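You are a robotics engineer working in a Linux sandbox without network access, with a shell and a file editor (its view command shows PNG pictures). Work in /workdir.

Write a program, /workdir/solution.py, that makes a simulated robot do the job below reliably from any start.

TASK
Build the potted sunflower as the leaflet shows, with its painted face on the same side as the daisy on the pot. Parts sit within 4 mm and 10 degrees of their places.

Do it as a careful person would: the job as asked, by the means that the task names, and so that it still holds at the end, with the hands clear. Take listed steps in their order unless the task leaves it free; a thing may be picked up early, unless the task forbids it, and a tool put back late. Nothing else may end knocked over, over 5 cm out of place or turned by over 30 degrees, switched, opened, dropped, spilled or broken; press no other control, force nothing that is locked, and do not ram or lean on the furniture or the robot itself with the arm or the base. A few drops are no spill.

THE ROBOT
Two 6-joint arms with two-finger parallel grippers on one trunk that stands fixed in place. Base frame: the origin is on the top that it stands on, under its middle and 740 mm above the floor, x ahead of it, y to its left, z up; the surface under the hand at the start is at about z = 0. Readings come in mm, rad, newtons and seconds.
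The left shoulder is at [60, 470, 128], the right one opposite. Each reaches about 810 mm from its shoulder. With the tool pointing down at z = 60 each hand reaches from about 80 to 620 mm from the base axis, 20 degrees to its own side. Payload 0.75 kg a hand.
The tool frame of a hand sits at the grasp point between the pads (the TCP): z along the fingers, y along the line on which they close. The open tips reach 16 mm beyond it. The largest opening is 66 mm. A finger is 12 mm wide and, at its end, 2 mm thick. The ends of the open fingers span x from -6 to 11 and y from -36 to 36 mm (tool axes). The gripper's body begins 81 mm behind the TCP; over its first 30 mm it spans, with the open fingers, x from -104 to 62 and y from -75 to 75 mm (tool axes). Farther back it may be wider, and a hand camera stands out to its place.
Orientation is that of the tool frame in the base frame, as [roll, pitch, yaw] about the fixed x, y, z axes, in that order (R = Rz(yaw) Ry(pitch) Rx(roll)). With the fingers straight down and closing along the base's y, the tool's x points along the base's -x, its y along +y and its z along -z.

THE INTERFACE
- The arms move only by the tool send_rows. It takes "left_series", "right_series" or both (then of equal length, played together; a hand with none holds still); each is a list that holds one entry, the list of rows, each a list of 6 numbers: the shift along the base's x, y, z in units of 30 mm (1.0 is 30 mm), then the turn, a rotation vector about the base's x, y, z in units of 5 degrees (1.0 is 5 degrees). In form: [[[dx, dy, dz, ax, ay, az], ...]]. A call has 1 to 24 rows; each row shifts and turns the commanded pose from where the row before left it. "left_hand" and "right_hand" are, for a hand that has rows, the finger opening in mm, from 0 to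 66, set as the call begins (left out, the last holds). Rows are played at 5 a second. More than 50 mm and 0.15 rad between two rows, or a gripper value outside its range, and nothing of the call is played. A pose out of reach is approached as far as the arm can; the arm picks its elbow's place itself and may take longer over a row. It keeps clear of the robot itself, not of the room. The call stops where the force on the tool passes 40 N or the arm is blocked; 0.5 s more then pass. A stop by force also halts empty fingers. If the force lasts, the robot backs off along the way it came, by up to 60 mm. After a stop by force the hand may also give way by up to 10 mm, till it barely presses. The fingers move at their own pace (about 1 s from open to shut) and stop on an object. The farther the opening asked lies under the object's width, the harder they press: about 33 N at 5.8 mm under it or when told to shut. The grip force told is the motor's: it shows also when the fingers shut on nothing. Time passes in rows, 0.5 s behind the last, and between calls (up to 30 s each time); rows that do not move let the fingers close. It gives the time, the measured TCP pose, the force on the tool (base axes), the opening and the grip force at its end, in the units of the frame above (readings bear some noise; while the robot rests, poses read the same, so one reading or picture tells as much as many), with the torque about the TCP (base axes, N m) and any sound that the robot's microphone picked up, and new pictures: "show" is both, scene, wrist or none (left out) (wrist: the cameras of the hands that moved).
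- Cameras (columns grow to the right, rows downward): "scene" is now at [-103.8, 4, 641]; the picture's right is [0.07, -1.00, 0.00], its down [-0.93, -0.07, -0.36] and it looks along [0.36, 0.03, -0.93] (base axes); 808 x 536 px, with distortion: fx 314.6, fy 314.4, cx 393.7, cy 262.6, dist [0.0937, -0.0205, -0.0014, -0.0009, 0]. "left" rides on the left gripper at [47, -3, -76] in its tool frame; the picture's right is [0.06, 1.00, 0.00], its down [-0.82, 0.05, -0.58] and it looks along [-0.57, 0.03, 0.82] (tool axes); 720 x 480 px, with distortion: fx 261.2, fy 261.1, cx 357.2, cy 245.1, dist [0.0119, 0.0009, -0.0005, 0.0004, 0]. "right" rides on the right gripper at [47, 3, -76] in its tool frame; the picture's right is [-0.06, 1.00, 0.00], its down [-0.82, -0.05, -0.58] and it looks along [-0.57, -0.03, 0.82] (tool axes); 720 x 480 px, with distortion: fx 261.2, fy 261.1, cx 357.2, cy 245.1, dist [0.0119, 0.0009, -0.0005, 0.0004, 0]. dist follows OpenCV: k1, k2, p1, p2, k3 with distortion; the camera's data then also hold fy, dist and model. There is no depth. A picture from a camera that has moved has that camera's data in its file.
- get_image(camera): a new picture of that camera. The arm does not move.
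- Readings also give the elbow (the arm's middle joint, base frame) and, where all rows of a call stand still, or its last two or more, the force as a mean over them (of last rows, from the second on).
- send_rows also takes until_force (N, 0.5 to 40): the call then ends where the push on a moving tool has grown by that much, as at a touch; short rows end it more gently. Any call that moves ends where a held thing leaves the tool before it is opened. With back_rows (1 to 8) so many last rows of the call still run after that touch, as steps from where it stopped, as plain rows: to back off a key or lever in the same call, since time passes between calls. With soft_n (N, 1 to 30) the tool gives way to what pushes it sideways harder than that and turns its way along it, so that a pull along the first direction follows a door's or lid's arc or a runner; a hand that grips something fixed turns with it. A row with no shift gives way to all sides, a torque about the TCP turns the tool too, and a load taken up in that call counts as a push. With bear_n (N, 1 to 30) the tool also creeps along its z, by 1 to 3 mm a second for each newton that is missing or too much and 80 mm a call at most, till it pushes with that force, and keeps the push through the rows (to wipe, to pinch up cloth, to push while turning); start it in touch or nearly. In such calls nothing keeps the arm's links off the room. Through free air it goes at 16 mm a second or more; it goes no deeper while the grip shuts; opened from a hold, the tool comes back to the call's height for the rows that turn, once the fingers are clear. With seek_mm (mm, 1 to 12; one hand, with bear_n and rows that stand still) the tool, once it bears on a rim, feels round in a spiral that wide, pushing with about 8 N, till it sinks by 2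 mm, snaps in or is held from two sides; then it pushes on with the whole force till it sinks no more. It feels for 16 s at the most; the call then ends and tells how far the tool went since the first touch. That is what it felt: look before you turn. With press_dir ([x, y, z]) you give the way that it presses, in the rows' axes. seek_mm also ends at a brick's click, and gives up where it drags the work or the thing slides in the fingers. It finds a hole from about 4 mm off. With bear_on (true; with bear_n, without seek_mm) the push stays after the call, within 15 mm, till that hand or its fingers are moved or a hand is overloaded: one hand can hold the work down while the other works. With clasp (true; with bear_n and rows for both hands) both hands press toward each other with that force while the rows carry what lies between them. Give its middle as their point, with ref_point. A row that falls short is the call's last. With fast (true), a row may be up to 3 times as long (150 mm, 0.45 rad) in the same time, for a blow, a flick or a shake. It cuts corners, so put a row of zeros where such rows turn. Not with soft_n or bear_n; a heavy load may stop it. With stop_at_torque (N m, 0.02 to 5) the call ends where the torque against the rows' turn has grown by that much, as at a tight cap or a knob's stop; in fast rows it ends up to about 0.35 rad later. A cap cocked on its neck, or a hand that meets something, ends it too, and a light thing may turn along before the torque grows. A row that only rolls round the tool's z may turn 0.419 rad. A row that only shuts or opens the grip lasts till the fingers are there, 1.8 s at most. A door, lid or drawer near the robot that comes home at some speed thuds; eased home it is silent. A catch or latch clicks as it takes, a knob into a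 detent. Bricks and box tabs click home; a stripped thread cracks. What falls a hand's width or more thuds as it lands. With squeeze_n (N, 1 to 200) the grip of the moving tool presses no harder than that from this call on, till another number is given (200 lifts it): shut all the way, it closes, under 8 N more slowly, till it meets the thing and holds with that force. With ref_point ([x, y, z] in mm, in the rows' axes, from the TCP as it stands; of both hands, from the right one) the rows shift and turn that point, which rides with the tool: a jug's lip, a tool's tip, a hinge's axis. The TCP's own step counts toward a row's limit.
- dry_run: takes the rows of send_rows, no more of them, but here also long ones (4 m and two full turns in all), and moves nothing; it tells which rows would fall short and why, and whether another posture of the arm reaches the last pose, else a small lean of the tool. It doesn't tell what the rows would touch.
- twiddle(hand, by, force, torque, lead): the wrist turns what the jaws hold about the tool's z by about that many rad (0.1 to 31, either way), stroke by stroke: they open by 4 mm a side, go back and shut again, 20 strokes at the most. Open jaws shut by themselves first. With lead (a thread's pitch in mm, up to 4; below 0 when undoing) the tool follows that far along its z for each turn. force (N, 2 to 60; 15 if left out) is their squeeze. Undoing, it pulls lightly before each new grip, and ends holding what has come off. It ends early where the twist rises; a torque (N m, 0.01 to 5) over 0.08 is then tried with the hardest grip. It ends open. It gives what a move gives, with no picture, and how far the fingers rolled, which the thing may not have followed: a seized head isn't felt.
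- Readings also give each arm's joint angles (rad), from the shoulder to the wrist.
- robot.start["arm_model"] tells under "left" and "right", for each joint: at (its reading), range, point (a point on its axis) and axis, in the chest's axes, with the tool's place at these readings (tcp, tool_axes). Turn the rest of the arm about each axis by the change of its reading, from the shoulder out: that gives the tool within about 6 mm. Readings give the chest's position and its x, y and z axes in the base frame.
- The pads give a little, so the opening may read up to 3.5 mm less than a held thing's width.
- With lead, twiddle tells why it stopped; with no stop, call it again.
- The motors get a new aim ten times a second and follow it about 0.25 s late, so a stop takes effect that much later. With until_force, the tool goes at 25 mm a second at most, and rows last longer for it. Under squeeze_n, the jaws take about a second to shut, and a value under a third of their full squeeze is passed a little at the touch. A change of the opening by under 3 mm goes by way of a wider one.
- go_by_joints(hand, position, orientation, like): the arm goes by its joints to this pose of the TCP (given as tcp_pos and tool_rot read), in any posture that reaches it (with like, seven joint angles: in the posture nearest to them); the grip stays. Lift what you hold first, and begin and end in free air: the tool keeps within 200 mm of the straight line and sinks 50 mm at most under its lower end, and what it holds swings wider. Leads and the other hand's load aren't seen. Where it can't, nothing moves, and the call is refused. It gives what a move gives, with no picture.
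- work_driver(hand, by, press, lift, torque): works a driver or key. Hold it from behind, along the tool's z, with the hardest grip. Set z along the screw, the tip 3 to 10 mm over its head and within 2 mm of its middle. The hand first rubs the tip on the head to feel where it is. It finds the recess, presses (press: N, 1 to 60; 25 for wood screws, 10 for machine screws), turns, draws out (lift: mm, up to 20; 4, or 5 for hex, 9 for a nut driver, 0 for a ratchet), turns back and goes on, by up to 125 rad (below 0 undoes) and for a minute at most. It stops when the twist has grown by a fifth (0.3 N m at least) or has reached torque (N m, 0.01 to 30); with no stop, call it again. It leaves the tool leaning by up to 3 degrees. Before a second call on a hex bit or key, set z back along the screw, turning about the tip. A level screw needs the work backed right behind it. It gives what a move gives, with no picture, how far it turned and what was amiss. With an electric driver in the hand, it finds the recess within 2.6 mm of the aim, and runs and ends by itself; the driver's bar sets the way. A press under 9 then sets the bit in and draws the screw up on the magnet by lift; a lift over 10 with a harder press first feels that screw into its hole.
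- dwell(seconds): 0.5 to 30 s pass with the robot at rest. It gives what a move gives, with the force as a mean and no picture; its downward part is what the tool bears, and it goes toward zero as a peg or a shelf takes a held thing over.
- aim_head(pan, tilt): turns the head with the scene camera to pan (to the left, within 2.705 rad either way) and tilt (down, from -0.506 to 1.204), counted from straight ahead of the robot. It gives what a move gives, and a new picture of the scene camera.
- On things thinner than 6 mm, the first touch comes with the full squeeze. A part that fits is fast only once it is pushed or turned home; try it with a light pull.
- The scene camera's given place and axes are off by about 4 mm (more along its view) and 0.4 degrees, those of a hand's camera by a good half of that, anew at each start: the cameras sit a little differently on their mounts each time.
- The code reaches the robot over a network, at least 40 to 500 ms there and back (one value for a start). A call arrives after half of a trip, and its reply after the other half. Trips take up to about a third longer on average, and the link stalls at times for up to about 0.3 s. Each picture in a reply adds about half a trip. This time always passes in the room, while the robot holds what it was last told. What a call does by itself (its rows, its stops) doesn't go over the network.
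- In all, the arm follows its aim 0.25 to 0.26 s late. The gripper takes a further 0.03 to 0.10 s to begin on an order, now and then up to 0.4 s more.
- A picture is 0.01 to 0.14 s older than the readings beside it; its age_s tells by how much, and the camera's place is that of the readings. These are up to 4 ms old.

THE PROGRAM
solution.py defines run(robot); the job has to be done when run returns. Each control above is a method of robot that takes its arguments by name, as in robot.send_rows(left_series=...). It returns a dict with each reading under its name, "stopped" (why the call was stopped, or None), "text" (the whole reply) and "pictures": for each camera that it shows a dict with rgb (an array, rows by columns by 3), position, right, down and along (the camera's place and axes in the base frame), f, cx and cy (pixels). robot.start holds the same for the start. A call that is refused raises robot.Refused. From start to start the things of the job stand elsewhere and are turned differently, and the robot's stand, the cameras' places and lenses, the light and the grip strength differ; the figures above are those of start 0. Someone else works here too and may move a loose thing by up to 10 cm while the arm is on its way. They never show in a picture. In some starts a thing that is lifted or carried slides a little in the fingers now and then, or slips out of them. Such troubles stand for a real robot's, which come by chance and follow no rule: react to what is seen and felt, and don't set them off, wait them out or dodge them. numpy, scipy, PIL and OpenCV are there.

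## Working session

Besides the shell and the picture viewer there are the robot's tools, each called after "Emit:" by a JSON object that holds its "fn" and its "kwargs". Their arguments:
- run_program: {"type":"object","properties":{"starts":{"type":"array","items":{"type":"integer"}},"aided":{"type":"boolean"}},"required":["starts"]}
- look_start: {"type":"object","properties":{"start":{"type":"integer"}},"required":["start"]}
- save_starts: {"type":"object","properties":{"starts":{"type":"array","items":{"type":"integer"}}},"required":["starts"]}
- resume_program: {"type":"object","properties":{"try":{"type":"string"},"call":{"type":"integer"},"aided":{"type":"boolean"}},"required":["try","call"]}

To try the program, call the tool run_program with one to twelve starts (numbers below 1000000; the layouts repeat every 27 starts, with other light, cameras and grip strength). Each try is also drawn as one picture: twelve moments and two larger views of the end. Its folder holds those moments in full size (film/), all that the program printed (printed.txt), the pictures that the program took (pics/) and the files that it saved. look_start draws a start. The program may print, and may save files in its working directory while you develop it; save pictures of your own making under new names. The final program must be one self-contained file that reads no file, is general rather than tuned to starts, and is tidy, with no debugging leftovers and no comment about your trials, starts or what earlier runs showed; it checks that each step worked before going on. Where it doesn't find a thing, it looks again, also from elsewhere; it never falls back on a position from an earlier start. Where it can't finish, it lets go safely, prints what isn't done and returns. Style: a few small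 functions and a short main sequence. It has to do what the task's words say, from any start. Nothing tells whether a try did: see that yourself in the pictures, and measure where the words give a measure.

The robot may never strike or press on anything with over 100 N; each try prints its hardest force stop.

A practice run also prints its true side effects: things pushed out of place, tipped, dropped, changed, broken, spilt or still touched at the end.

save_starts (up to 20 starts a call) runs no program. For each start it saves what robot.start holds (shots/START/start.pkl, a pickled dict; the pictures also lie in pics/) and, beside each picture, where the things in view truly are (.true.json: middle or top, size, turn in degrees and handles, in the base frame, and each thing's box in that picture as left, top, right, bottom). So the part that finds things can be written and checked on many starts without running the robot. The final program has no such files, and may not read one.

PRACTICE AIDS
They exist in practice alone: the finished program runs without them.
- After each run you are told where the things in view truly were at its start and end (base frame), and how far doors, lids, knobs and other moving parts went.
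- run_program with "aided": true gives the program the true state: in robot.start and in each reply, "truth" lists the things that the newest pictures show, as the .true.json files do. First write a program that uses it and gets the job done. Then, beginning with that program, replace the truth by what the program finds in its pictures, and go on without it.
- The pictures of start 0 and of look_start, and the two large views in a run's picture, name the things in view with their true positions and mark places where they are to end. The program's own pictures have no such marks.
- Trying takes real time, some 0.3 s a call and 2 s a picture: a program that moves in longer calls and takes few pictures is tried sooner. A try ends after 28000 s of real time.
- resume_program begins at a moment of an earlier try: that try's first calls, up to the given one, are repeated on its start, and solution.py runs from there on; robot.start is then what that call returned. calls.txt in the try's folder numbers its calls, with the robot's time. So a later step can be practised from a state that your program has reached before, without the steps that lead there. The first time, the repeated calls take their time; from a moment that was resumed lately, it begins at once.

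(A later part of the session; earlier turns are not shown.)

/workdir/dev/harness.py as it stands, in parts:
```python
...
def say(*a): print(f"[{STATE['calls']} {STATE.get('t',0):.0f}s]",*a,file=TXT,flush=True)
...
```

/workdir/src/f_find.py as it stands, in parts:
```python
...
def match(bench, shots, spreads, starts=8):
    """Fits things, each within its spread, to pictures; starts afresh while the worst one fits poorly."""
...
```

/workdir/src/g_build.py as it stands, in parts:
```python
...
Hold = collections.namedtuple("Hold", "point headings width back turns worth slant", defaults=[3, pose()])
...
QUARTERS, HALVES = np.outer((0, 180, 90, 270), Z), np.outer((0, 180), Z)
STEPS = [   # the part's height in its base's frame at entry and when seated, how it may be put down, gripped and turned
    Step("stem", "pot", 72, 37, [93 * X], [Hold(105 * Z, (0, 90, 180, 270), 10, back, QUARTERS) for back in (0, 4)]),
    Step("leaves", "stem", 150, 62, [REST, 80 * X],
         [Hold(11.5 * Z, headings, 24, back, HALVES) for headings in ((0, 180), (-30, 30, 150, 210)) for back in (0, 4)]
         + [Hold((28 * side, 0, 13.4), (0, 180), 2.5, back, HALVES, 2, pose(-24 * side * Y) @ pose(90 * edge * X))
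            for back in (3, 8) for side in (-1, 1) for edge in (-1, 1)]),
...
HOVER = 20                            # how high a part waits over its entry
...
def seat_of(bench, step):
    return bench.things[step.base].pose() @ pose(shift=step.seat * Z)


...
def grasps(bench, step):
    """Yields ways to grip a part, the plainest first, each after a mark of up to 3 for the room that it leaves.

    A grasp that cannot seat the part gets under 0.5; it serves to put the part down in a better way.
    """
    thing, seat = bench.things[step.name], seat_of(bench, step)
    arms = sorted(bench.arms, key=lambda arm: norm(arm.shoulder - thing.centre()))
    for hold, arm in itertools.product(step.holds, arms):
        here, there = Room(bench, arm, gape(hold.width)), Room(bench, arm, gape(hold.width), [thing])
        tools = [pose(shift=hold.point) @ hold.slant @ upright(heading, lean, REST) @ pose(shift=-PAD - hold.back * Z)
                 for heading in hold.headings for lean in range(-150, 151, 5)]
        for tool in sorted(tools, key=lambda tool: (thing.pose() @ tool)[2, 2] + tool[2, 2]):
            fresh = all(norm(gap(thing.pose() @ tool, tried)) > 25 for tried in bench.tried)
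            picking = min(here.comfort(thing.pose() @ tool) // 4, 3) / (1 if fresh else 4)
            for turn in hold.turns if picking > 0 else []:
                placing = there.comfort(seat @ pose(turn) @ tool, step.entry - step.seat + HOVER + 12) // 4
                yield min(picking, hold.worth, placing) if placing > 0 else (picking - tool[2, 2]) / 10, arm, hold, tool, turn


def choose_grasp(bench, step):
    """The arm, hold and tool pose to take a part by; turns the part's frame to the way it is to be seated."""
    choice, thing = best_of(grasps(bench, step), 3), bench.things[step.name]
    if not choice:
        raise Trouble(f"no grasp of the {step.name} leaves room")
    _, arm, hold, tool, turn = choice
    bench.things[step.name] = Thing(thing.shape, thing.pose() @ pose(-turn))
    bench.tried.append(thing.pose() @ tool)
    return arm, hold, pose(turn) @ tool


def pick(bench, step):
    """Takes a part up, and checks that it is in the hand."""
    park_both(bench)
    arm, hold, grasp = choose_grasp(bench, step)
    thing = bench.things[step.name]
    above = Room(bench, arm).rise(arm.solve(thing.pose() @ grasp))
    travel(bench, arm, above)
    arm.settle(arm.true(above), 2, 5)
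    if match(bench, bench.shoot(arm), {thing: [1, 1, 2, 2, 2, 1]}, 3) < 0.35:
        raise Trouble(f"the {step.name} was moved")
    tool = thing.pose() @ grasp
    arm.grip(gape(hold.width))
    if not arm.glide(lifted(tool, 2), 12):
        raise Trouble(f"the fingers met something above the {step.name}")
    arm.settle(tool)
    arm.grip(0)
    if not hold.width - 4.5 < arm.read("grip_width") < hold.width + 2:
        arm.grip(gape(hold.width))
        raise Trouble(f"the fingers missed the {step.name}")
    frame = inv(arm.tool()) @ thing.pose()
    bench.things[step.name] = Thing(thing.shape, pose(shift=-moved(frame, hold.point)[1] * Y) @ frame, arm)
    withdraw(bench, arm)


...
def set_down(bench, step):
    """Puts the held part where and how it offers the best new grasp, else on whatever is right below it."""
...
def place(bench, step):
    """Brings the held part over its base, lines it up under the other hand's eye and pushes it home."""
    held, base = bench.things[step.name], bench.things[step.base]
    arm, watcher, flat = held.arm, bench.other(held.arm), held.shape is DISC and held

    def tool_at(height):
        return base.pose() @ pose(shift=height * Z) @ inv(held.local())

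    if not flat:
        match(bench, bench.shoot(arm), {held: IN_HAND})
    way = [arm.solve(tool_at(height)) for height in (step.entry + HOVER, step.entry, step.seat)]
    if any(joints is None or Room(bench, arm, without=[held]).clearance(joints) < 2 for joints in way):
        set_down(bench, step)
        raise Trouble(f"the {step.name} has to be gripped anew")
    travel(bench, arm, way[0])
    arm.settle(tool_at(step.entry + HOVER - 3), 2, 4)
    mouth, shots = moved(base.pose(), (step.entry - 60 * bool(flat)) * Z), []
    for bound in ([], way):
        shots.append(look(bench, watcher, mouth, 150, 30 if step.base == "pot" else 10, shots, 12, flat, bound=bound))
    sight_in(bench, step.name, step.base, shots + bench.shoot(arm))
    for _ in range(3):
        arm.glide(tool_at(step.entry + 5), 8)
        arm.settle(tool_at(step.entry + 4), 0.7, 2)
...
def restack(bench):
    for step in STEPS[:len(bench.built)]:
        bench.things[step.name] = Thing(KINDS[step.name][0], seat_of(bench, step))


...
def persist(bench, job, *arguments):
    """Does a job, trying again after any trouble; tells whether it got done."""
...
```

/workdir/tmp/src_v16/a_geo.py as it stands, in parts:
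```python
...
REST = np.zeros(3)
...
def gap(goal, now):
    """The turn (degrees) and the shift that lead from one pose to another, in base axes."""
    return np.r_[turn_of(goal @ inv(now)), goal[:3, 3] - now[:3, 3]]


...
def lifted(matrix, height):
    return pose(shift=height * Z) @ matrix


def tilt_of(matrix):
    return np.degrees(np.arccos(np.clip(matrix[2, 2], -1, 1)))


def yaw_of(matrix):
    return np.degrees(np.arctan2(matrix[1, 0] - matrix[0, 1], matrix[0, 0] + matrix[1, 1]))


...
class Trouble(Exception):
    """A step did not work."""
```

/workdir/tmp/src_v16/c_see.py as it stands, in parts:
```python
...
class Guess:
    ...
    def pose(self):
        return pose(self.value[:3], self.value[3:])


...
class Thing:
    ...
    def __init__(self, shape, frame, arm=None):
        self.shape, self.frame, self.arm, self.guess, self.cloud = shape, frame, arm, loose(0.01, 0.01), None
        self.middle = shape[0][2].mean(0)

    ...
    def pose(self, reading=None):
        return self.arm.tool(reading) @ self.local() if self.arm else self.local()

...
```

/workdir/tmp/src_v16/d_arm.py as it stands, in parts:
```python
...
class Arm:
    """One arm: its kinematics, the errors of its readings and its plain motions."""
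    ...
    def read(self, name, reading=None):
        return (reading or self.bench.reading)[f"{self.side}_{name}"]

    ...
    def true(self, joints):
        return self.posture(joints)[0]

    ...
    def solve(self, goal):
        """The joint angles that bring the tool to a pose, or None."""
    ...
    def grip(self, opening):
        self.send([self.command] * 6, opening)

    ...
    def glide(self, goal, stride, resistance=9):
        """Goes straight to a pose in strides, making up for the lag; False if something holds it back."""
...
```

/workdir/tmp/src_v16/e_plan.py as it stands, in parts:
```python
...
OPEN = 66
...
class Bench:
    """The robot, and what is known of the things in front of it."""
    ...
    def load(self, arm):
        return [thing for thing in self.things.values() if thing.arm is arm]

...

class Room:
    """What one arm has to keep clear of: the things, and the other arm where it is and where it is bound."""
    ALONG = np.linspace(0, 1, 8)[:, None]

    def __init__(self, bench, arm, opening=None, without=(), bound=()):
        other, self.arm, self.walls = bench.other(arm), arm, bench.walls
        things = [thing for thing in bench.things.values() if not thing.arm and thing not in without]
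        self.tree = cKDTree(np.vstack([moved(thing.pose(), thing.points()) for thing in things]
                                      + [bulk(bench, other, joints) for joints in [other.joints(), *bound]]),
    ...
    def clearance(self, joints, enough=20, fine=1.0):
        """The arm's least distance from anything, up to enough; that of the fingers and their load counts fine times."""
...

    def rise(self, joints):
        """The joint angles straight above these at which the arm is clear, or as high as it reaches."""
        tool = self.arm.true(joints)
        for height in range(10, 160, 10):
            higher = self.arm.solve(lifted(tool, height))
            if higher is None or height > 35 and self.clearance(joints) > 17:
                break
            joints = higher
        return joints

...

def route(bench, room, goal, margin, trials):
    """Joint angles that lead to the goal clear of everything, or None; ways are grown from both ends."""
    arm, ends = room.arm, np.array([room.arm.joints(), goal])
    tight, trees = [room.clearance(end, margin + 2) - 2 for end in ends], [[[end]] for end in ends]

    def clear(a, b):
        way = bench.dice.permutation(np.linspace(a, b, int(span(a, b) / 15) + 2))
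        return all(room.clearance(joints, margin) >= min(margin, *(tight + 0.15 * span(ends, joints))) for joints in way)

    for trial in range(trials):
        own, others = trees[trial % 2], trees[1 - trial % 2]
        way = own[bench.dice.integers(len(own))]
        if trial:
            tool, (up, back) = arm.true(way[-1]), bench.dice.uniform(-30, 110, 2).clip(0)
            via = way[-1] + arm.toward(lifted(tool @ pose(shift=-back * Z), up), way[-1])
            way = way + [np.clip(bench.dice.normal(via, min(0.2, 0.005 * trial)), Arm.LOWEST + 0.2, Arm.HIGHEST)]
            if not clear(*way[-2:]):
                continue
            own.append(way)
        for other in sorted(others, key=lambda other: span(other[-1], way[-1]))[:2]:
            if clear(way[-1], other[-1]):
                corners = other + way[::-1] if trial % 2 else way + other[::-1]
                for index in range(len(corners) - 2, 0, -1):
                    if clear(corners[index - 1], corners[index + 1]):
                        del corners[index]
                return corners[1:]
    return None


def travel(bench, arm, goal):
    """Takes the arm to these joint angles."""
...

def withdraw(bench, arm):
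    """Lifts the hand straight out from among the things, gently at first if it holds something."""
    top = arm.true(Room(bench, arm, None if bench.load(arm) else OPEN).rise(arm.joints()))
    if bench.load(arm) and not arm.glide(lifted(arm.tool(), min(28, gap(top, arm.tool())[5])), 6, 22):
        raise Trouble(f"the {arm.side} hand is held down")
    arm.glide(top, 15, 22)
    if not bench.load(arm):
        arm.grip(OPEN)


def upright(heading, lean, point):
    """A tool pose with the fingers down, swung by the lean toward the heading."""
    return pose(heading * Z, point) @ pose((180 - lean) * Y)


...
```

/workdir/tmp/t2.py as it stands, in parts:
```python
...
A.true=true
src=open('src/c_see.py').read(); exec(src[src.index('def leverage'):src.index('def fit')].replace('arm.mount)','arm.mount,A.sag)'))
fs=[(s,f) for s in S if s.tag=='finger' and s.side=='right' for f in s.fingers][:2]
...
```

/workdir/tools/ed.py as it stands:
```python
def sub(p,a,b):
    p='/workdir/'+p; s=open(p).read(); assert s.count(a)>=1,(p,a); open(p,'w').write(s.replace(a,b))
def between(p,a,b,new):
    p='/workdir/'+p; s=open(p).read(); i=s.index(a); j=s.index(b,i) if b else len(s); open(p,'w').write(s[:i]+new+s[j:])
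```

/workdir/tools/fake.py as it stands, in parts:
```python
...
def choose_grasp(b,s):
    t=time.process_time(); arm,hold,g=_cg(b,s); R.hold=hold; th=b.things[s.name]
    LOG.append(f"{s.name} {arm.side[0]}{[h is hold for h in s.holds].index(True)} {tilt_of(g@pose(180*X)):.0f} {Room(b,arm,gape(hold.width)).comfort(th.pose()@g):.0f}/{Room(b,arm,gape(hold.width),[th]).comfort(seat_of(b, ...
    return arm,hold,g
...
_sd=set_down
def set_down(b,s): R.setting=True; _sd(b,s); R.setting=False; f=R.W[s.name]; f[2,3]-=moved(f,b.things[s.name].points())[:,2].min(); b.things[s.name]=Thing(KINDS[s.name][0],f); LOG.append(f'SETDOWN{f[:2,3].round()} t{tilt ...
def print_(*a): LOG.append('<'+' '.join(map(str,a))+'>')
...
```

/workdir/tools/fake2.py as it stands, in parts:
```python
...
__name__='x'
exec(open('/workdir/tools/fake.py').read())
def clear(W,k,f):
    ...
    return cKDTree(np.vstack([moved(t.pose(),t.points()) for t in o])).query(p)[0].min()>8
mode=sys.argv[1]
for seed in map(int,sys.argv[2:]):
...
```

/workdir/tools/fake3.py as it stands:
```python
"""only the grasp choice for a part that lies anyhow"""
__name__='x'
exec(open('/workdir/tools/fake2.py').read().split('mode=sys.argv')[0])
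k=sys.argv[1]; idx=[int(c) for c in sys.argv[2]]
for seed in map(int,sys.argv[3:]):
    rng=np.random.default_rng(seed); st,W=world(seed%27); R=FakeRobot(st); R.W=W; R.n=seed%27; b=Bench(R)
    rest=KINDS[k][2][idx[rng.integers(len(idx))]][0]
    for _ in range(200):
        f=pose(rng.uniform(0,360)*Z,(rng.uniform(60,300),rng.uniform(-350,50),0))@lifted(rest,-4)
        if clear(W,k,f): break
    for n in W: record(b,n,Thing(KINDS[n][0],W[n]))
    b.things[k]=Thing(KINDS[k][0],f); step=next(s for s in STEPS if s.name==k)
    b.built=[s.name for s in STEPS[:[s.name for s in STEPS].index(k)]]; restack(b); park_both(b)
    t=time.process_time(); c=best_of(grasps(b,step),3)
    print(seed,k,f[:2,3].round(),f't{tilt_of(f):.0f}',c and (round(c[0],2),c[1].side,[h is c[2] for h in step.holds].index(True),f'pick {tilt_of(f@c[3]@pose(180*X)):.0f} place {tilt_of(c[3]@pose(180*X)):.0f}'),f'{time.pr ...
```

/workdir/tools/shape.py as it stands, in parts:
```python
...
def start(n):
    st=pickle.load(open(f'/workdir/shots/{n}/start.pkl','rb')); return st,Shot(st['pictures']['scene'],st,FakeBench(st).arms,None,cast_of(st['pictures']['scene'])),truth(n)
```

```bash
cd /workdir && cat > tmp/e1.py <<'EOF'
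exec(open('/workdir/tools/ed.py').read())
sub('src/e_plan.py','''class Room:''','''def way_out(tool):
    """The direction in which open fingers leave a part: as nearly upward as it goes without moving across it."""
    way = Z - tool[2, 1] * tool[:3, 1]
    return way / max(norm(way), 0.01)


class Room:''')
between('src/e_plan.py','    def rise(','def route(','''    def rise(self, joints, way):
        """The joint angles along a straight way from these at which the arm is clear, or as far as it reaches."""
        tool = self.arm.true(joints)
        for height in range(10, 160, 10):
            higher = self.arm.solve(pose(shift=height * way) @ tool)
            if higher is None or height > 35 and self.clearance(joints) > 17:
                break
            joints = higher
        return joints

    def comfort(self, tool, way=Z, headroom=36):
        """How much room the arm has, from things and from its joints' limits, on its way down to a pose."""
        room = 16
        for height in np.linspace(0, headroom, headroom // 12 + 1):
            joints = self.arm.solve(pose(shift=height * way) @ tool)
            if joints is None or room < 4:
                return -1
            room = min(room, self.clearance(joints, 16, 2.5), 3 + 80 * min(*joints - Arm.LOWEST, *Arm.HIGHEST - joints))
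        return room


''')
between('src/e_plan.py','def withdraw(','def upright(','''def withdraw(bench, arm):
    """Lifts the hand straight out from among the things, gently at first if it holds something."""
    if bench.load(arm):
        top = arm.true(Room(bench, arm).rise(arm.joints(), Z))
        if not arm.glide(lifted(arm.tool(), min(28, gap(top, arm.tool())[5])), 6, 22):
            raise Trouble(f"the {arm.side} hand is held down")
        arm.glide(top, 15, 22)
    else:
        arm.glide(arm.true(Room(bench, arm, OPEN).rise(arm.joints(), way_out(arm.tool()))), 15, 22)
        arm.grip(OPEN)


''')
between('src/g_build.py','            fresh = all(','def choose_grasp(','''            taking = thing.pose() @ tool
            fresh = all(norm(gap(taking, tried)) > 25 for tried in bench.tried)
            picking = min(here.comfort(taking, way_out(taking)) // 4, 3) / (1 if fresh else 4)
            for turn in hold.turns if picking > 0 else []:
                placing = there.comfort(seat @ pose(turn) @ tool, Z, step.entry - step.seat + HOVER + 12) // 4
                yield min(picking, hold.worth, placing) if placing > 0 else (picking - tool[2, 2]) / 10, arm, hold, tool, turn


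''')
sub('src/g_build.py','above = Room(bench, arm).rise(arm.solve(thing.pose() @ grasp))','tool = thing.pose() @ grasp\n    above = Room(bench, arm).rise(arm.solve(tool), way_out(tool))')
sub('src/g_build.py','if not arm.glide(lifted(tool, 2), 12):','if not arm.glide(pose(shift=2 * way_out(tool)) @ tool, 12):')
sub('src/g_build.py','150, 62, [REST, 80 * X],','150, 62, [REST, 25 * (X + Y), 25 * (X - Y), 80 * X],')
sub('tools/fake.py','seat_of(b,s)@g,s.entry','seat_of(b,s)@g,Z,s.entry')
sub('tools/fake.py','.comfort(th.pose()@g)','.comfort(th.pose()@g,way_out(th.pose()@g))')
sub('tools/fake.py',"f=R.W[s.name]; f[2,3]-=","f=R.W[s.name]; f=f if s.name!='leaves' or tilt_of(f)>43 else pose(yaw_of(f)*Z,f[:3,3]); R.W[s.name]=f; f[2,3]-=")
sub('tools/fake2.py',"(rng.uniform(60,300),rng.uniform(-350,50),0)","np.r_[W[k][:2,3]+rng.normal(0,55,2),0]")
sub('tools/fake3.py',"(rng.uniform(60,300),rng.uniform(-350,50),0)","np.r_[W[k][:2,3]+rng.normal(0,55,2),0]")
EOF
python3 tmp/e1.py; (timeout 550 python3 tools/fake3.py leaves 2 $(seq 0 26) > tmp/fa.txt &  timeout 550 python3 tools/fake3.py leaves 3 $(seq 27 53) > tmp/fb.txt; wait); cut -c1-420 tmp/fa.txt tmp/fb.txt | sed 's/np.float64//'
```

```text
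0 leaves [ 234. -304.] t80 (2, 'right', 6, 'pick 23 place 80') 8s
1 leaves [ -97. -258.] t80 ((0.32), 'right', 6, 'pick 27 place 78') 5s
2 leaves [ -61. -299.] t80 ((0.33), 'right', 4, 'pick 37 place 75') 5s
3 leaves [ 296. -276.] t80 ((0.31), 'right', 4, 'pick 18 place 82') 6s
4 leaves [ -10. -243.] t80 (2, 'right', 4, 'pick 23 place 80') 6s
5 leaves [141. -26.] t80 (2, 'right', 4, 'pick 27 place 78') 13s
6 leaves [  69. -311.] t80 ((0.08), 'right', 8, 'pick 35 place 102') 6s
7 leaves [ -19. -207.] t80 ((2.0), 'right', 10, 'pick 14 place 84') 3s
8 leaves [ -18. -227.] t80 ((0.32), 'right', 4, 'pick 32 place 77') 6s
9 leaves [-46. -78.] t80 ((1.0), 'right', 10, 'pick 47 place 72') 7s
10 leaves [ 194. -298.] t80 ((1.0), 'right', 4, 'pick 11 place 86') 8s
11 leaves [   3. -142.] t80 ((1.0), 'right', 6, 'pick 14 place 84') 7s
12 leaves [ 294. -270.] t80 (2, 'right', 4, 'pick 37 place 75') 5s
13 leaves [  20. -195.] t80 ((0.33), 'right', 8, 'pick 51 place 71') 8s
14 leaves [ 250. -326.] t80 ((0.31), 'right', 4, 'pick 14 place 84') 4s
15 leaves [ 251. -383.] t80 (2, 'right', 4, 'pick 27 place 78') 5s
16 leaves [ -54. -263.] t80 ((0.32), 'right', 4, 'pick 27 place 78') 3s
17 leaves [ 177. -375.] t80 None 7s
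18 leaves [ -23. -129.] t80 ((0.33), 'right', 4, 'pick 42 place 73') 9s
19 leaves [ 116. -338.] t80 ((1.0), 'right', 4, 'pick 37 place 75') 7s
20 leaves [  26. -278.] t80 ((1.0), 'right', 6, 'pick 37 place 75') 5s
21 leaves [  32. -250.] t80 ((0.33), 'right', 4, 'pick 37 place 75') 4s
22 leaves [  60. -332.] t80 ((2.0), 'right', 4, 'pick 27 place 78') 6s
23 leaves [ 186. -328.] t80 ((1.0), 'right', 4, 'pick 27 place 78') 7s
24 leaves [ 146. -324.] t80 ((0.23), 'right', 8, 'pick 51 place 71') 6s
25 leaves [   4. -145.] t80 ((0.33), 'right', 8, 'pick 47 place 72') 9s
26 leaves [-141. -157.] t80 ((0.33), 'right', 4, 'pick 42 place 73') 4s
27 leaves [ 306. -271.] t132 ((0.3), 'right', 10, 'pick 44 place 88') 5s
28 leaves [ -57. -154.] t132 ((0.07), 'right', 10, 'pick 44 place 107') 5s
29 leaves [ -89. -213.] t132 ((0.04), 'right', 3, 'pick 47 place 125') 3s
30 leaves [ 325. -310.] t132 ((0.31), 'right', 8, 'pick 50 place 84') 6s
31 leaves [ 250. -353.] t132 ((0.31), 'right', 10, 'pick 50 place 84') 4s
32 leaves [118.   4.] t132 ((0.1), 'right', 8, 'pick 42 place 90') 6s
33 leaves [ 235. -347.] t132 ((0.31), 'right', 8, 'pick 50 place 84') 6s
34 leaves [ 259. -231.] t132 ((0.31), 'right', 8, 'pick 50 place 84') 5s
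35 leaves [ -16. -220.] t132 ((0.04), 'right', 3, 'pick 47 place 125') 4s
36 leaves [  29. -123.] t132 ((0.3), 'right', 6, 'pick 42 place 90') 4s
37 leaves [ 235. -329.] t132 ((1.0), 'right', 4, 'pick 47 place 86') 6s
38 leaves [  -0. -169.] t132 ((0.3), 'right', 10, 'pick 44 place 88') 6s
39 leaves [ 341. -345.] t132 ((1.0), 'right', 4, 'pick 44 place 88') 5s
40 leaves [ 158. -299.] t132 ((0.05), 'right', 3, 'pick 49 place 120') 4s
41 leaves [ 119. -278.] t132 ((0.05), 'right', 3, 'pick 49 place 120') 6s
42 leaves [ 270. -278.] t132 ((0.3), 'right', 8, 'pick 44 place 88') 5s
43 leaves [ -86. -171.] t132 ((0.05), 'right', 3, 'pick 49 place 120') 3s
44 leaves [ 203. -333.] t132 ((0.29), 'right', 4, 'pick 39 place 94') 7s
45 leaves [  31. -152.] t132 ((0.19), 'right', 6, 'pick 38 place 96') 7s
46 leaves [  -8. -203.] t132 ((0.3), 'right', 6, 'pick 42 place 90') 6s
47 leaves [ -32. -129.] t132 ((0.21), 'right', 8, 'pick 47 place 86') 5s
48 leaves [ -24. -231.] t132 ((0.31), 'right', 8, 'pick 50 place 84') 4s
49 leaves [  19. -284.] t132 ((0.07), 'right', 10, 'pick 44 place 107') 5s
50 leaves [ 262. -310.] t132 ((0.31), 'right', 10, 'pick 47 place 86') 6s
51 leaves [  68. -311.] t132 ((0.04), 'right', 3, 'pick 47 place 125') 4s
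52 leaves [111.  19.] t132 None 7s
53 leaves [ -37. -192.] t132 ((0.04), 'right', 3, 'pick 47 place 125') 3s
```

```bash
cd /workdir && (timeout 570 python3 tools/fake2.py l 0 1 2 3 6 8 14 > tmp/fa.txt &  timeout 570 python3 tools/fake2.py l 9 10 11 12 13 15 16 > tmp/fb.txt; wait); cut -c1-420 tmp/fa.txt tmp/fb.txt | sed 's/the leaves has to be gripped//g'
```

```text
 0 t682 c377 p81 cpu35 | leaves[ 298. -318.] t132 | stem r0 0 14/14 | leaves r6 82 7/8 | clip r0 10 11/16 | disc l0 5 15/16 | <the sunflower is built>
 1 t822 c445 p89 cpu56 | leaves[ -84. -234.] t80 | stem r0 5 16/16 | leaves r4 84 13/-1 | SETDOWN[ 310. -298.] t0 | < anew> | leaves r1 25 16/13 | clip r0 40 10/16 | disc l0 0 15/11 | <the sunflower is built>
 2 t751 c435 p89 cpu82 | leaves[ -49. -170.] t132 | stem r0 0 16/16 | leaves r10 90 16/-1 | SETDOWN[ 254. -196.] t80 | < anew> | leaves r4 72 16/6 | clip r0 25 9/16 | disc l0 10 15/16 | <the sunflower is built>
 3 t767 c425 p89 cpu61 | leaves[ 307. -288.] t132 | stem r0 10 15/14 | leaves r8 84 15/-1 | SETDOWN[ 317. -279.] t0 | < anew> | leaves r1 15 16/9 | clip r0 15 11/14 | disc l0 0 15/12 | <the sunflower is built>
 6 t696 c375 p81 cpu32 | leaves[ -12. -272.] t80 | stem r0 0 14/14 | leaves r6 80 7/6 | clip r0 10 11/16 | disc l0 10 15/16 | <the sunflower is built>
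 8 t947 c542 p105 cpu83 | leaves[ -27. -285.] t132 | stem r0 15 16/16 | leaves r6 102 5/-1 | SETDOWN[ 254. -300.] t80 | < anew> | leaves r10 71 12/-1 | SETDOWN[ 123. -259.] t0 | < anew> | leaves r2 0 4/-1 | SETDOWN[ 222. -326.] t0 | < anew> | leaves r1 25 16/13 | clip r0 20 10/16 | disc l0 0 15/13 | <the sunflower is built>
14 t656 c367 p81 cpu37 | leaves[ 160. -280.] t80 | stem r0 5 16/16 | leaves r6 77 15/9 | clip r0 10 11/12 | disc l0 5 15/16 | <the sunflower is built>
 9 t877 c497 p97 cpu87 | leaves[ -35. -189.] t80 | stem r0 10 14/16 | leaves l4 75 12/-1 | SETDOWN[260. 323.] t80 | < anew> | leaves l8 71 12/-1 | SETDOWN[200. -15.] t0 | < anew> | leaves r3 25 9/13 | clip r0 15 11/16 | disc l0 5 15/16 | <the sunflower is built>
10 t934 c573 p101 cpu96 | leaves[ 180. -316.] t132 | stem r0 5 16/13 | leaves r3 120 5/-1 | SETDOWN[ 180. -316.] t132 | < anew> | leaves r3 125 5/-1 | SETDOWN[ 180. -317.] t132 | < anew> | leaves r3 130 5/-1 | SETDOWN[ 180. -317.] t132 | < anew> | leaves r3 145 5/-1 | SETDOWN[ 179. -317.] t132 | < anew> | l
11 t651 c368 p81 cpu42 | leaves[ -13. -176.] t80 | stem r0 5 13/16 | leaves r6 84 16/6 | clip r0 15 11/10 | disc l0 10 15/13 | <the sunflower is built>
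12 t677 c366 p81 cpu42 | leaves[ 170. -345.] t132 | stem r0 5 16/15 | leaves r4 88 12/4 | clip r0 25 10/15 | disc l0 0 15/13 | <the sunflower is built>
13 t843 c483 p97 cpu85 | leaves[ 274. -230.] t132 | stem r0 0 13/16 | leaves r8 92 9/-1 | SETDOWN[ 276. -224.] t80 | < anew> | leaves r8 71 12/-1 | SETDOWN[ 243. -308.] t0 | < anew> | leaves r0 25 10/9 | clip r0 5 12/16 | disc l0 5 15/14 | <the sunflower is built>
15 t493 c286 p59 cpu157 | leaves[ 323. -264.] t132 | stem r0 0 16/16 | leaves r6 90 13/-1 | SETDOWN[ 298. -318.] t80 | < anew> | leaves r4 78 16/9 | <the right arm finds no clear way> | <the right arm finds no clear way> | <the right arm finds no clear way> | <the right arm finds no clear way> | <the right arm finds no clear way> | <the right arm finds no clear way> | <the right arm finds 
16 t690 c376 p81 cpu29 | leaves[   3. -194.] t132 | stem r0 5 16/13 | leaves r6 86 9/4 | clip r0 15 11/16 | disc l0 5 15/13 | <the sunflower is built>
```

```bash
cd /workdir && cat > tmp/e1.py <<'EOF'
exec(open('/workdir/tools/ed.py').read())
sub('src/g_build.py','25 * (X - Y), 80 * X],','25 * (X - Y), 80 * X, 132 * X],')
EOF
python3 tmp/e1.py; (timeout 570 python3 tools/fake2.py c 0 1 2 3 4 5 6 7 8 9 10 11 > tmp/fa.txt &  timeout 570 python3 tools/fake2.py s 9 10 11 12 13 14 15 16 17 18 19 20 > tmp/fb.txt; wait); cut -c1-420 tmp/fa.txt tmp/fb.txt | sed 's/has to be gripped//g'
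```

```text
 0 t752 c427 p89 cpu76 | clip[ 23. -86.] t180 | stem r0 0 14/14 | leaves r1 25 16/13 | clip r2 130 16/-1 | SETDOWN[ 292. -285.] t90 | <the clip  anew> | clip r0 45 11/16 | disc l0 5 15/16 | <the sunflower is built>
 1 t743 c403 p84 cpu61 | clip[-49. -79.] t104 | stem r0 5 16/16 | leaves r1 25 12/13 | clip l2 70 5/16 | <the left arm finds no clear way> | <the left arm finds no clear way> | disc l0 0 15/11 | <the sunflower is built>
 2 t754 c424 p89 cpu30 | clip[ 215. -407.] t180 | stem r0 0 16/16 | leaves r1 25 15/13 | clip r2 135 14/-1 | SETDOWN[ 317. -281.] t90 | <the clip  anew> | clip r0 60 13/16 | disc l0 10 15/16 | <the sunflower is built>
 3 t761 c427 p89 cpu30 | clip[ 188. -327.] t180 | stem r0 10 15/14 | leaves r1 25 16/13 | clip r2 130 13/-1 | SETDOWN[ 255. -328.] t90 | <the clip  anew> | clip r0 75 14/16 | disc l0 0 15/12 | <the sunflower is built>
 4 t874 c493 p97 cpu85 | clip[245. -65.] t90 | stem r0 0 16/16 | leaves r1 10 11/8 | clip r2 90 14/-1 | SETDOWN[ 256. -281.] t90 | <the clip  anew> | clip r2 85 15/-1 | SETDOWN[ 63. 109.] t90 | <the clip  anew> | clip l2 70 11/16 | disc l0 30 15/13 | <the sunflower is built>
 5 t684 c375 p81 cpu38 | clip[  12. -181.] t90 | stem r0 10 16/16 | leaves r3 20 11/10 | clip r0 70 14/16 | disc l0 0 15/12 | <the sunflower is built>
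 6 t697 c380 p81 cpu30 | clip[-140. -168.] t104 | stem r0 0 14/14 | leaves r1 10 16/8 | clip r1 70 9/16 | disc l0 10 15/16 | <the sunflower is built>
 7 t816 c475 p97 cpu68 | clip[ 98. -82.] t180 | stem r0 0 16/16 | leaves r1 10 16/8 | clip r2 145 12/-1 | SETDOWN[ 289. -212.] t180 | <the clip  anew> | clip r2 120 14/-1 | SETDOWN[ 269. -308.] t90 | <the clip  anew> | clip r0 60 13/14 | disc l0 15 15/16 | <the sunflower is built>
 8 t653 c371 p81 cpu19 | clip[ -35. -229.] t90 | stem r0 15 16/16 | leaves l1 35 14/16 | clip r0 80 14/16 | disc l0 0 15/13 | <the sunflower is built>
 9 t771 c424 p89 cpu72 | clip[ 133. -299.] t104 | stem r0 10 14/16 | leaves r1 25 16/13 | clip r1 125 13/-1 | SETDOWN[ 292. -300.] t104 | <the clip  anew> | clip r2 70 4/16 | disc l0 5 15/16 | <the sunflower is built>
 9 t414 c183 p63 cpu42 | stem[111. -37.] t93 | <no grasp of the stem leaves room> | <no grasp of the stem leaves room> | <no grasp of the stem leaves room> | <no grasp of the stem leaves room> | <no grasp of the stem leaves room> | <no grasp of the stem leaves room> | <no grasp of the stem leaves room> | <no grasp of the stem leaves room> | <not built in: stem, leaves, clip, disc>
10 t390 c179 p63 cpu53 | stem[218. -35.] t93 | <no grasp of the stem leaves room> | <no grasp of the stem leaves room> | <no grasp of the stem leaves room> | <no grasp of the stem leaves room> | <no grasp of the stem leaves room> | <no grasp of the stem leaves room> | <no grasp of the stem leaves room> | <no grasp of the stem leaves room> | <not built in: stem, leaves, clip, disc>
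11 t440 c189 p63 cpu61 | stem[178. -54.] t93 | <no grasp of the stem leaves room> | <no grasp of the stem leaves room> | <no grasp of the stem leaves room> | <no grasp of the stem leaves room> | <no grasp of the stem leaves room> | <no grasp of the stem leaves room> | <no grasp of the stem leaves room> | <no grasp of the stem leaves room> | <not built in: stem, leaves, clip, disc>
12 t639 c363 p81 cpu22 | stem[ 287. -181.] t93 | stem r1 45 12/16 | leaves r1 25 16/13 | clip r0 25 10/15 | disc l0 0 15/13 | <the sunflower is built>
13 t653 c368 p81 cpu28 | stem[ 275. -157.] t93 | stem r1 70 13/16 | leaves r1 25 16/13 | clip r0 5 12/16 | disc l0 5 15/14 | <the sunflower is built>
14 t660 c367 p81 cpu99 | stem[ 205. -105.] t0 | stem r0 5 16/16 | leaves r1 10 5/8 | clip r0 10 11/12 | disc l0 5 15/16 | <the sunflower is built>
15 t384 c178 p63 cpu31 | stem[232. -32.] t93 | <no grasp of the stem leaves room> | <no grasp of the stem leaves room> | <no grasp of the stem leaves room> | <no grasp of the stem leaves room> | <no grasp of the stem leaves room> | <no grasp of the stem leaves room> | <no grasp of the stem leaves room> | <no grasp of the stem leaves room> | <not built in: stem, leaves, clip, disc>
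16 t646 c363 p81 cpu46 | stem[ 295. -235.] t93 | stem r1 50 14/16 | leaves r1 15 16/9 | clip r0 15 11/16 | disc l0 5 15/13 | <the sunflower is built>
17 t438 c189 p63 cpu39 | stem[ 207. -167.] t93 | <no grasp of the stem leaves room> | <no grasp of the stem leaves room> | <no grasp of the stem leaves room> | <no grasp of the stem leaves room> | <no grasp of the stem leaves room> | <no grasp of the stem leaves room> | <no grasp of the stem leaves room> | <no grasp of the stem leaves room> | <not built in: stem, leaves, clip, disc>
18 t653 c368 p81 cpu37 | stem[ 257. -144.] t93 | stem r1 75 16/12 | leaves r1 25 16/13 | clip r0 10 11/15 | disc l0 5 15/14 | <the sunflower is built>
19 t391 c176 p63 cpu31 | stem[206. -45.] t93 | <no grasp of the stem leaves room> | <no grasp of the stem leaves room> | <no grasp of the stem leaves room> | <no grasp of the stem leaves room> | <no grasp of the stem leaves room> | <no grasp of the stem leaves room> | <no grasp of the stem leaves room> | <no grasp of the stem leaves room> | <not built in: stem, leaves, clip, disc>
20 t832 c448 p93 cpu49 | stem[  34. -138.] t93 | stem r1 85 15/-1 | SETDOWN[ 104. -182.] t93 | <the stem  anew> | stem r1 60 14/13 | leaves l1 35 15/16 | clip r0 0 13/14 | disc l0 10 15/16 | <the right hand finds no place to look from> | <the sunflower is built>
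```

```bash
cd /workdir && cat > tmp/e1.py <<'EOF'
exec(open('/workdir/tools/ed.py').read())
sub('src/g_build.py','''[93 * X], [Hold(105 * Z, (0, 90, 180, 270), 10, back, QUARTERS) for back in (0, 4)]),''','''[93 * X],
         [Hold(height * Z, (0, 90, 180, 270), 10, back, QUARTERS) for back in (0, 4) for height in (105, 135, 80, 20)]),''')
EOF
python3 tmp/e1.py; (timeout 570 python3 tools/fake2.py s 9 10 11 15 1 2 > tmp/fa.txt &  timeout 570 python3 tools/fake2.py s 17 19 3 4 5 6 > tmp/fb.txt; wait); cut -c1-420 tmp/fa.txt tmp/fb.txt | sed 's/has to be gripped//g'
```

```text
 9 t685 c381 p81 cpu62 | stem[111. -37.] t93 | stem l5 45 9/16 | leaves r1 25 16/13 | clip r0 15 11/16 | disc l0 5 15/16 | <the sunflower is built>
10 t745 c422 p89 cpu98 | stem[218. -35.] t93 | stem r3 95 15/-1 | SETDOWN[ 100. -251.] t93 | <the stem  anew> | stem l4 50 14/16 | leaves r1 25 16/13 | clip r0 20 11/10 | disc l0 0 15/13 | <the sunflower is built>
11 t772 c435 p89 cpu77 | stem[178. -54.] t93 | stem l3 105 12/-1 | SETDOWN[ 62. 210.] t93 | <the stem  anew> | stem l0 55 4/16 | leaves r1 25 16/13 | clip r0 15 11/10 | disc l0 10 15/13 | <the sunflower is built>
15 t754 c430 p89 cpu46 | stem[232. -32.] t93 | stem r3 120 9/-1 | SETDOWN[ 247. -202.] t93 | <the stem  anew> | stem r4 50 14/16 | leaves r1 25 16/13 | clip r0 25 10/10 | disc l0 10 15/14 | <the sunflower is built>
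 1 t694 c386 p81 cpu34 | stem[ 182. -140.] t93 | stem r4 75 16/16 | leaves r1 25 12/13 | clip r0 40 10/16 | disc l0 0 15/11 | <the sunflower is built>
 2 t422 c188 p63 cpu77 | stem[190. -70.] t93 | <no grasp of the stem leaves room> | <no grasp of the stem leaves room> | <no grasp of the stem leaves room> | <no grasp of the stem leaves room> | <no grasp of the stem leaves room> | <no grasp of the stem leaves room> | <no grasp of the stem leaves room> | <no grasp of the stem leaves room> | <not built in: stem, leaves, clip, disc>
17 t438 c189 p63 cpu86 | stem[ 207. -167.] t93 | <no grasp of the stem leaves room> | <no grasp of the stem leaves room> | <no grasp of the stem leaves room> | <no grasp of the stem leaves room> | <no grasp of the stem leaves room> | <no grasp of the stem leaves room> | <no grasp of the stem leaves room> | <no grasp of the stem leaves room> | <not built in: stem, leaves, clip, disc>
19 t755 c420 p89 cpu71 | stem[206. -45.] t93 | stem l3 115 5/-1 | SETDOWN[296. 328.] t93 | <the stem  anew> | stem l4 45 12/16 | leaves r1 25 16/13 | clip r0 10 11/12 | disc l0 5 15/16 | <the sunflower is built>
 3 t758 c430 p89 cpu49 | stem[ 35. -53.] t93 | stem r2 105 4/-1 | SETDOWN[  79. -256.] t93 | <the stem  anew> | stem r2 85 12/15 | leaves r1 25 16/13 | clip r0 15 11/14 | disc l0 0 15/12 | <the sunflower is built>
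 4 t381 c179 p63 cpu87 | stem[ 252. -195.] t93 | <no grasp of the stem leaves room> | <no grasp of the stem leaves room> | <no grasp of the stem leaves room> | <no grasp of the stem leaves room> | <no grasp of the stem leaves room> | <no grasp of the stem leaves room> | <no grasp of the stem leaves room> | <no grasp of the stem leaves room> | <not built in: stem, leaves, clip, disc>
 5 t765 c440 p89 cpu52 | stem[164. -28.] t93 | stem l7 115 14/-1 | SETDOWN[242. 268.] t93 | <the stem  anew> | stem l5 100 12/16 | leaves l1 25 15/13 | clip r1 15 16/15 | disc l0 0 15/12 | <the sunflower is built>
 6 t648 c367 p81 cpu32 | stem[ 296. -255.] t93 | stem r4 80 9/16 | leaves r1 10 16/8 | clip r0 10 11/16 | disc l0 10 15/16 | <the sunflower is built>
```

```bash
cd /workdir && for d in runs/02[3-7]_*; do grep -h "fit place" $d/log.txt | sed "s|^|$d |" ; done | awk '{print}' | python3 -c "
import sys,re,numpy as np
rows={}
for l in sys.stdin:
    m=re.search(r\"\['(\w+)'\] (\d+)/(\d+) \[(.*?)\]\",l); v=np.array(m[4].split(),float); rows.setdefault(m[1],[]).append(v)
    if abs(v).max()>3: print(l.strip()[:150])
for k,v in rows.items(): print(k,len(v),np.std(v,0).round(1),np.mean(v,0).round(1))
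"; for d in runs/02[3-7]_*; do grep -h "fit sight_in" $d/log.txt | sed "s|^|$d |" ; done | python3 -c "
import sys,re,numpy as np
for l in sys.stdin:
    m=re.search(r\"\['(\w+)', '(\w+)'\] ([\d/ ]+) \[(.*?)\]\",l); v=np.array(m[4].split(),float)
    if abs(v).max()>4 and len(m[3].split())==6 and m[1]!='disc': print(l.strip()[:190])
"
```

```text
runs/023_start43 [312 584s] fit place ['clip'] 92/101 [ 1.2 -3.7  1.1 -0.   0.1  1.2]
runs/023_start52 [364 707s] fit place ['clip'] 62/66 [-0.2  3.9  0.2 -0.5  0.1 -0.4]
runs/024_start52 [290 594s] fit place ['clip'] 113/129 [-5.7  2.1  6.   0.2 -0.3 -1.8]
runs/026_start29 [282 561s] fit place ['clip'] 74/81 [ 0.6  4.5  0.2  0.5 -0.  -0.6]
runs/027_start41 [310 646s] fit place ['clip'] 93/101 [ 0.2 -3.6  0.3  1.7  0.2  0.1]
runs/027_start41 [363 772s] fit place ['clip'] 95/101 [-0.3 -4.   0.4  1.7  0.1 -0.3]
runs/027_start41 [411 890s] fit place ['clip'] 100/104 [-0.4 -3.3 -0.4  2.1  0.1 -0.4]
stem 29 [0.2 0.5 0.4 0.5 0.3 0.7] [ 0.1  0.3  0.2 -0.4 -0.  -0. ]
leaves 30 [0.3 0.2 0.1 0.3 0.4 0.4] [-0.1 -0.1  0.   0.1  0.1 -0.2]
clip 38 [1.1 2.1 1.  0.7 0.4 0.6] [ 0.3  0.1  0.4  0.5  0.1 -0.1]
runs/023_start39 [207 482s] fit sight_in ['leaves', 'stem'] 50/77 126/149 203/226 102/112 251/256 9/13 [ 3.2  0.4  6.7  0.2 -0.1  0.5] [ 0.  -0.  -0.1 -0.1  1.1 -0.4]
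runs/024_start39 [113 288s] fit sight_in ['stem', 'pot'] 112/133 222/251 134/180 203/226 85/88 154/156 [ 0.7  0.3 -0.9  1.2 -0.1  4.3] [ 0.   0.  -0.3  1.  -0.1 -0.8]
runs/024_start39 [186 429s] fit sight_in ['leaves', 'stem'] 115/132 150/154 78/109 141/148 220/228 1/1 [ 3.1 -0.2  6.5 -0.   0.1  0.6] [-0.1  0.1 -0.2 -0.   0.6  0.5]
runs/024_start52 [301 624s] fit sight_in ['clip', 'stem'] 51/59 122/131 74/78 112/126 105/112 3/4 [-3.6 -6.3  1.5  0.4  0.1  2.4] [ 0.  -0.  -0.1 -1.5  0.9  1.2]
runs/025_start35 [345 632s] fit sight_in ['clip', 'stem'] 68/71 80/86 74/87 105/110 51/56 0/0 [ 1.8  2.9  0.2 -4.8 -0.4  7.5] [ 0.   0.  -0.  -0.2 -0.3  0.8]
runs/026_start27 [203 423s] fit sight_in ['leaves', 'stem'] 110/128 151/164 100/119 145/157 236/258 27/27 [-4.2  0.  -8.7  0.8 -0.6  0.6] [-0.  -0.   0.4 -0.9  0.5  0.2]
runs/026_start27 [290 579s] fit sight_in ['clip', 'stem'] 69/77 109/116 56/61 76/80 68/74 3/5 [ 0.  -2.1  0.3 -0.5 -0.3  6. ] [-0.  -0.  -0.4 -0.5 -0.   1. ]
runs/026_start28 [202 412s] fit sight_in ['leaves', 'stem'] 164/173 145/149 118/132 114/135 259/263 0/0 [-0.5 -0.  -6.   1.   0.2  0.3] [-0.   0.  -0.3  0.   0.   0.1]
runs/026_start28 [311 574s] fit sight_in ['clip', 'stem'] 71/73 106/117 67/77 90/117 38/79 0/0 [-1.3  3.9 -0.6  0.1 -0.2  5.3] [-0.  -0.   0.  -1.4  2.   1.4]
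runs/026_start30 [199 410s] fit sight_in ['leaves', 'stem'] 122/143 145/152 102/123 129/152 189/196 14/16 [2.3 0.  4.5 0.7 0.  0.3] [-0.   0.   0.7  0.1  0.2  0.8]
runs/026_start30 [276 536s] fit sight_in ['clip', 'stem'] 72/82 80/101 74/85 118/124 53/56 15/20 [-0.6  0.1 -1.1  0.1  0.1  6.8] [-0.  -0.  -0.4  0.4 -0.2  0.6]
runs/026_start32 [204 430s] fit sight_in ['leaves', 'stem'] 179/215 142/156 56/66 135/146 291/311 59/60 [-0.6  1.3 -1.1  1.9 -0.7  6.1] [-0.   0.  -0.5  1.5  0.3  0.2]
runs/027_start36 [195 417s] fit sight_in ['leaves', 'stem'] 93/118 172/178 185/216 136/166 248/261 0/0 [ 3.  -1.6  7.1  1.3  0.5  3. ] [-0.   0.  -0.5  0.1 -0.8  0.8]
runs/027_start36 [287 567s] fit sight_in ['clip', 'stem'] 67/78 102/126 61/63 94/107 65/70 13/19 [-0.9  1.4  0.5 -0.3 -0.2  6.3] [-0.  -0.   0.7  0.7 -0.2  1.1]
```

```bash
cd /workdir && cat > tmp/e1.py <<'EOF'
exec(open('/workdir/tools/ed.py').read())
between('src/g_build.py','''    if not flat:
        match(''','''    travel(bench, arm, way[0])''','''    held.tries += not flat      # the disc cannot be put down on the bench, so its grasp is kept
    way = [arm.solve(tool_at(height)) for height in (step.entry + HOVER, step.entry, step.seat)]
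    if held.tries > 2 or any(joints is None or Room(bench, arm, without=[held]).clearance(joints) < 2 for joints in way):
        set_down(bench, step)
        raise Trouble(f"another grasp of the {step.name} is needed")
''')
sub('src/c_see.py','''        self.middle = shape[0][2].mean(0)''','''        self.middle, self.tries = shape[0][2].mean(0), 0''')
sub('src/g_build.py','f"the {step.name} was moved"','f"the {step.name}: no longer in the same place"')
sub('tools/fake2.py','mode=sys.argv[1]','mode=sys.argv[1]')
EOF
python3 tmp/e1.py; grep -n "Trouble(" src/*.py | cut -c1-170
cat > dev/drop.py <<'EOF'
# experiment: injected drops
DROPS={'todo':None,'armed':False}
_place=place
def place(bench,step):
    if DROPS['todo'] is None:
        k=int(abs(bench.robot.start['left_tcp_pos'][0])*10)%3; DROPS['todo']={'leaves','clip'}|({'stem'} if k==0 else set())
    if step.name in DROPS['todo']: DROPS['todo'].remove(step.name); DROPS['armed']=True
    _place(bench,step)
_send2=Arm.send
def send2(self,commands,*a,**k):
    if DROPS['armed'] and len(commands)>6:
        DROPS['armed']=False; n=min(len(commands),int(np.random.default_rng(STATE['calls']).integers(6,14)))
        _send2(self,commands[:n]); _send2(self,[self.command]*6,min(66,self.read('grip_width')+36)); _send2(self,[self.command]*8,0); say('VARIANT dropped'); raise Trouble('injected drop')
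    _send2(self,commands,*a,**k)
Arm.send=send2
def _run(robot):
    bench=Bench(robot)
    if persist(bench,prepare):
        for step in STEPS[:3]:
            if not persist(bench,add,step):
                say('VARIANT failed',step.name); persist(bench,clear_up)
                if step.name=='stem': break
            bench.built.append(step.name); restack(bench)
    persist(bench,clear_up)
EOF
tools/build.sh dev/harness.py dev/drop.py
```

```text
src/a_geo.py:98:class Trouble(Exception):
src/e_plan.py:34:            raise Trouble(f"a call was refused: {refusal}") from refusal
src/e_plan.py:40:            raise Trouble(self.reading["stopped"] or "a pose was out of reach")
src/e_plan.py:163:        raise Trouble(f"the {arm.side} arm finds no clear way")
src/e_plan.py:172:            raise Trouble(f"the {arm.side} hand is held down")
src/e_plan.py:220:    raise Trouble(f"the {arm.side} hand finds no place to look from")
src/f_find.py:84:    raise Trouble(f"not to be seen: {', '.join(missing)}")
src/f_find.py:110:            raise Trouble("the pot is not where it was seen")
src/f_find.py:130:        raise Trouble("the daisy is not to be seen")
src/f_find.py:145:        raise Trouble("the pictures of the pot do not agree")
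src/f_find.py:203:        raise Trouble(f"the {name} is not where it was seen")
src/g_build.py:68:        raise Trouble(f"no grasp of the {step.name} leaves room")
src/g_build.py:85:        raise Trouble(f"the {step.name}: no longer in the same place")
src/g_build.py:89:        raise Trouble(f"the fingers met something above the {step.name}")
src/g_build.py:94:        raise Trouble(f"the fingers missed the {step.name}")
src/g_build.py:149:        raise Trouble(f"the {name} or the {base} is not where it should be")
src/g_build.py:179:        raise Trouble(f"another grasp of the {step.name} is needed")
src/g_build.py:195:        raise Trouble(f"the {step.name} does not go in")
src/g_build.py:259:        raise Trouble(f"the {step.name} does not sit right")
1424 solution.py
```

```bash
cd /workdir && sed -i 's/"leaves"/"leaf pair"/g' src/*.py && sed -i "s/'leaves'/'leaf pair'/g" dev/harness.py dev/drop.py tools/fake*.py tools/replay.py && sed -i 's/f"the {step.name}: no longer in the same place"/f"the {step.name} was moved"/' src/g_build.py && tools/build.sh dev/harness.py dev/drop.py && timeout 300 python3 tools/fake.py 3 | cut -c1-300
```

```text
1424 solution.py
 3 t679 c368 p78 cpu30 | stem r0 10 15/14 | leaf pair r1 25 16/13 | clip r0 15 11/14 | disc l0 0 15/12 | <the sunflower is built>
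```

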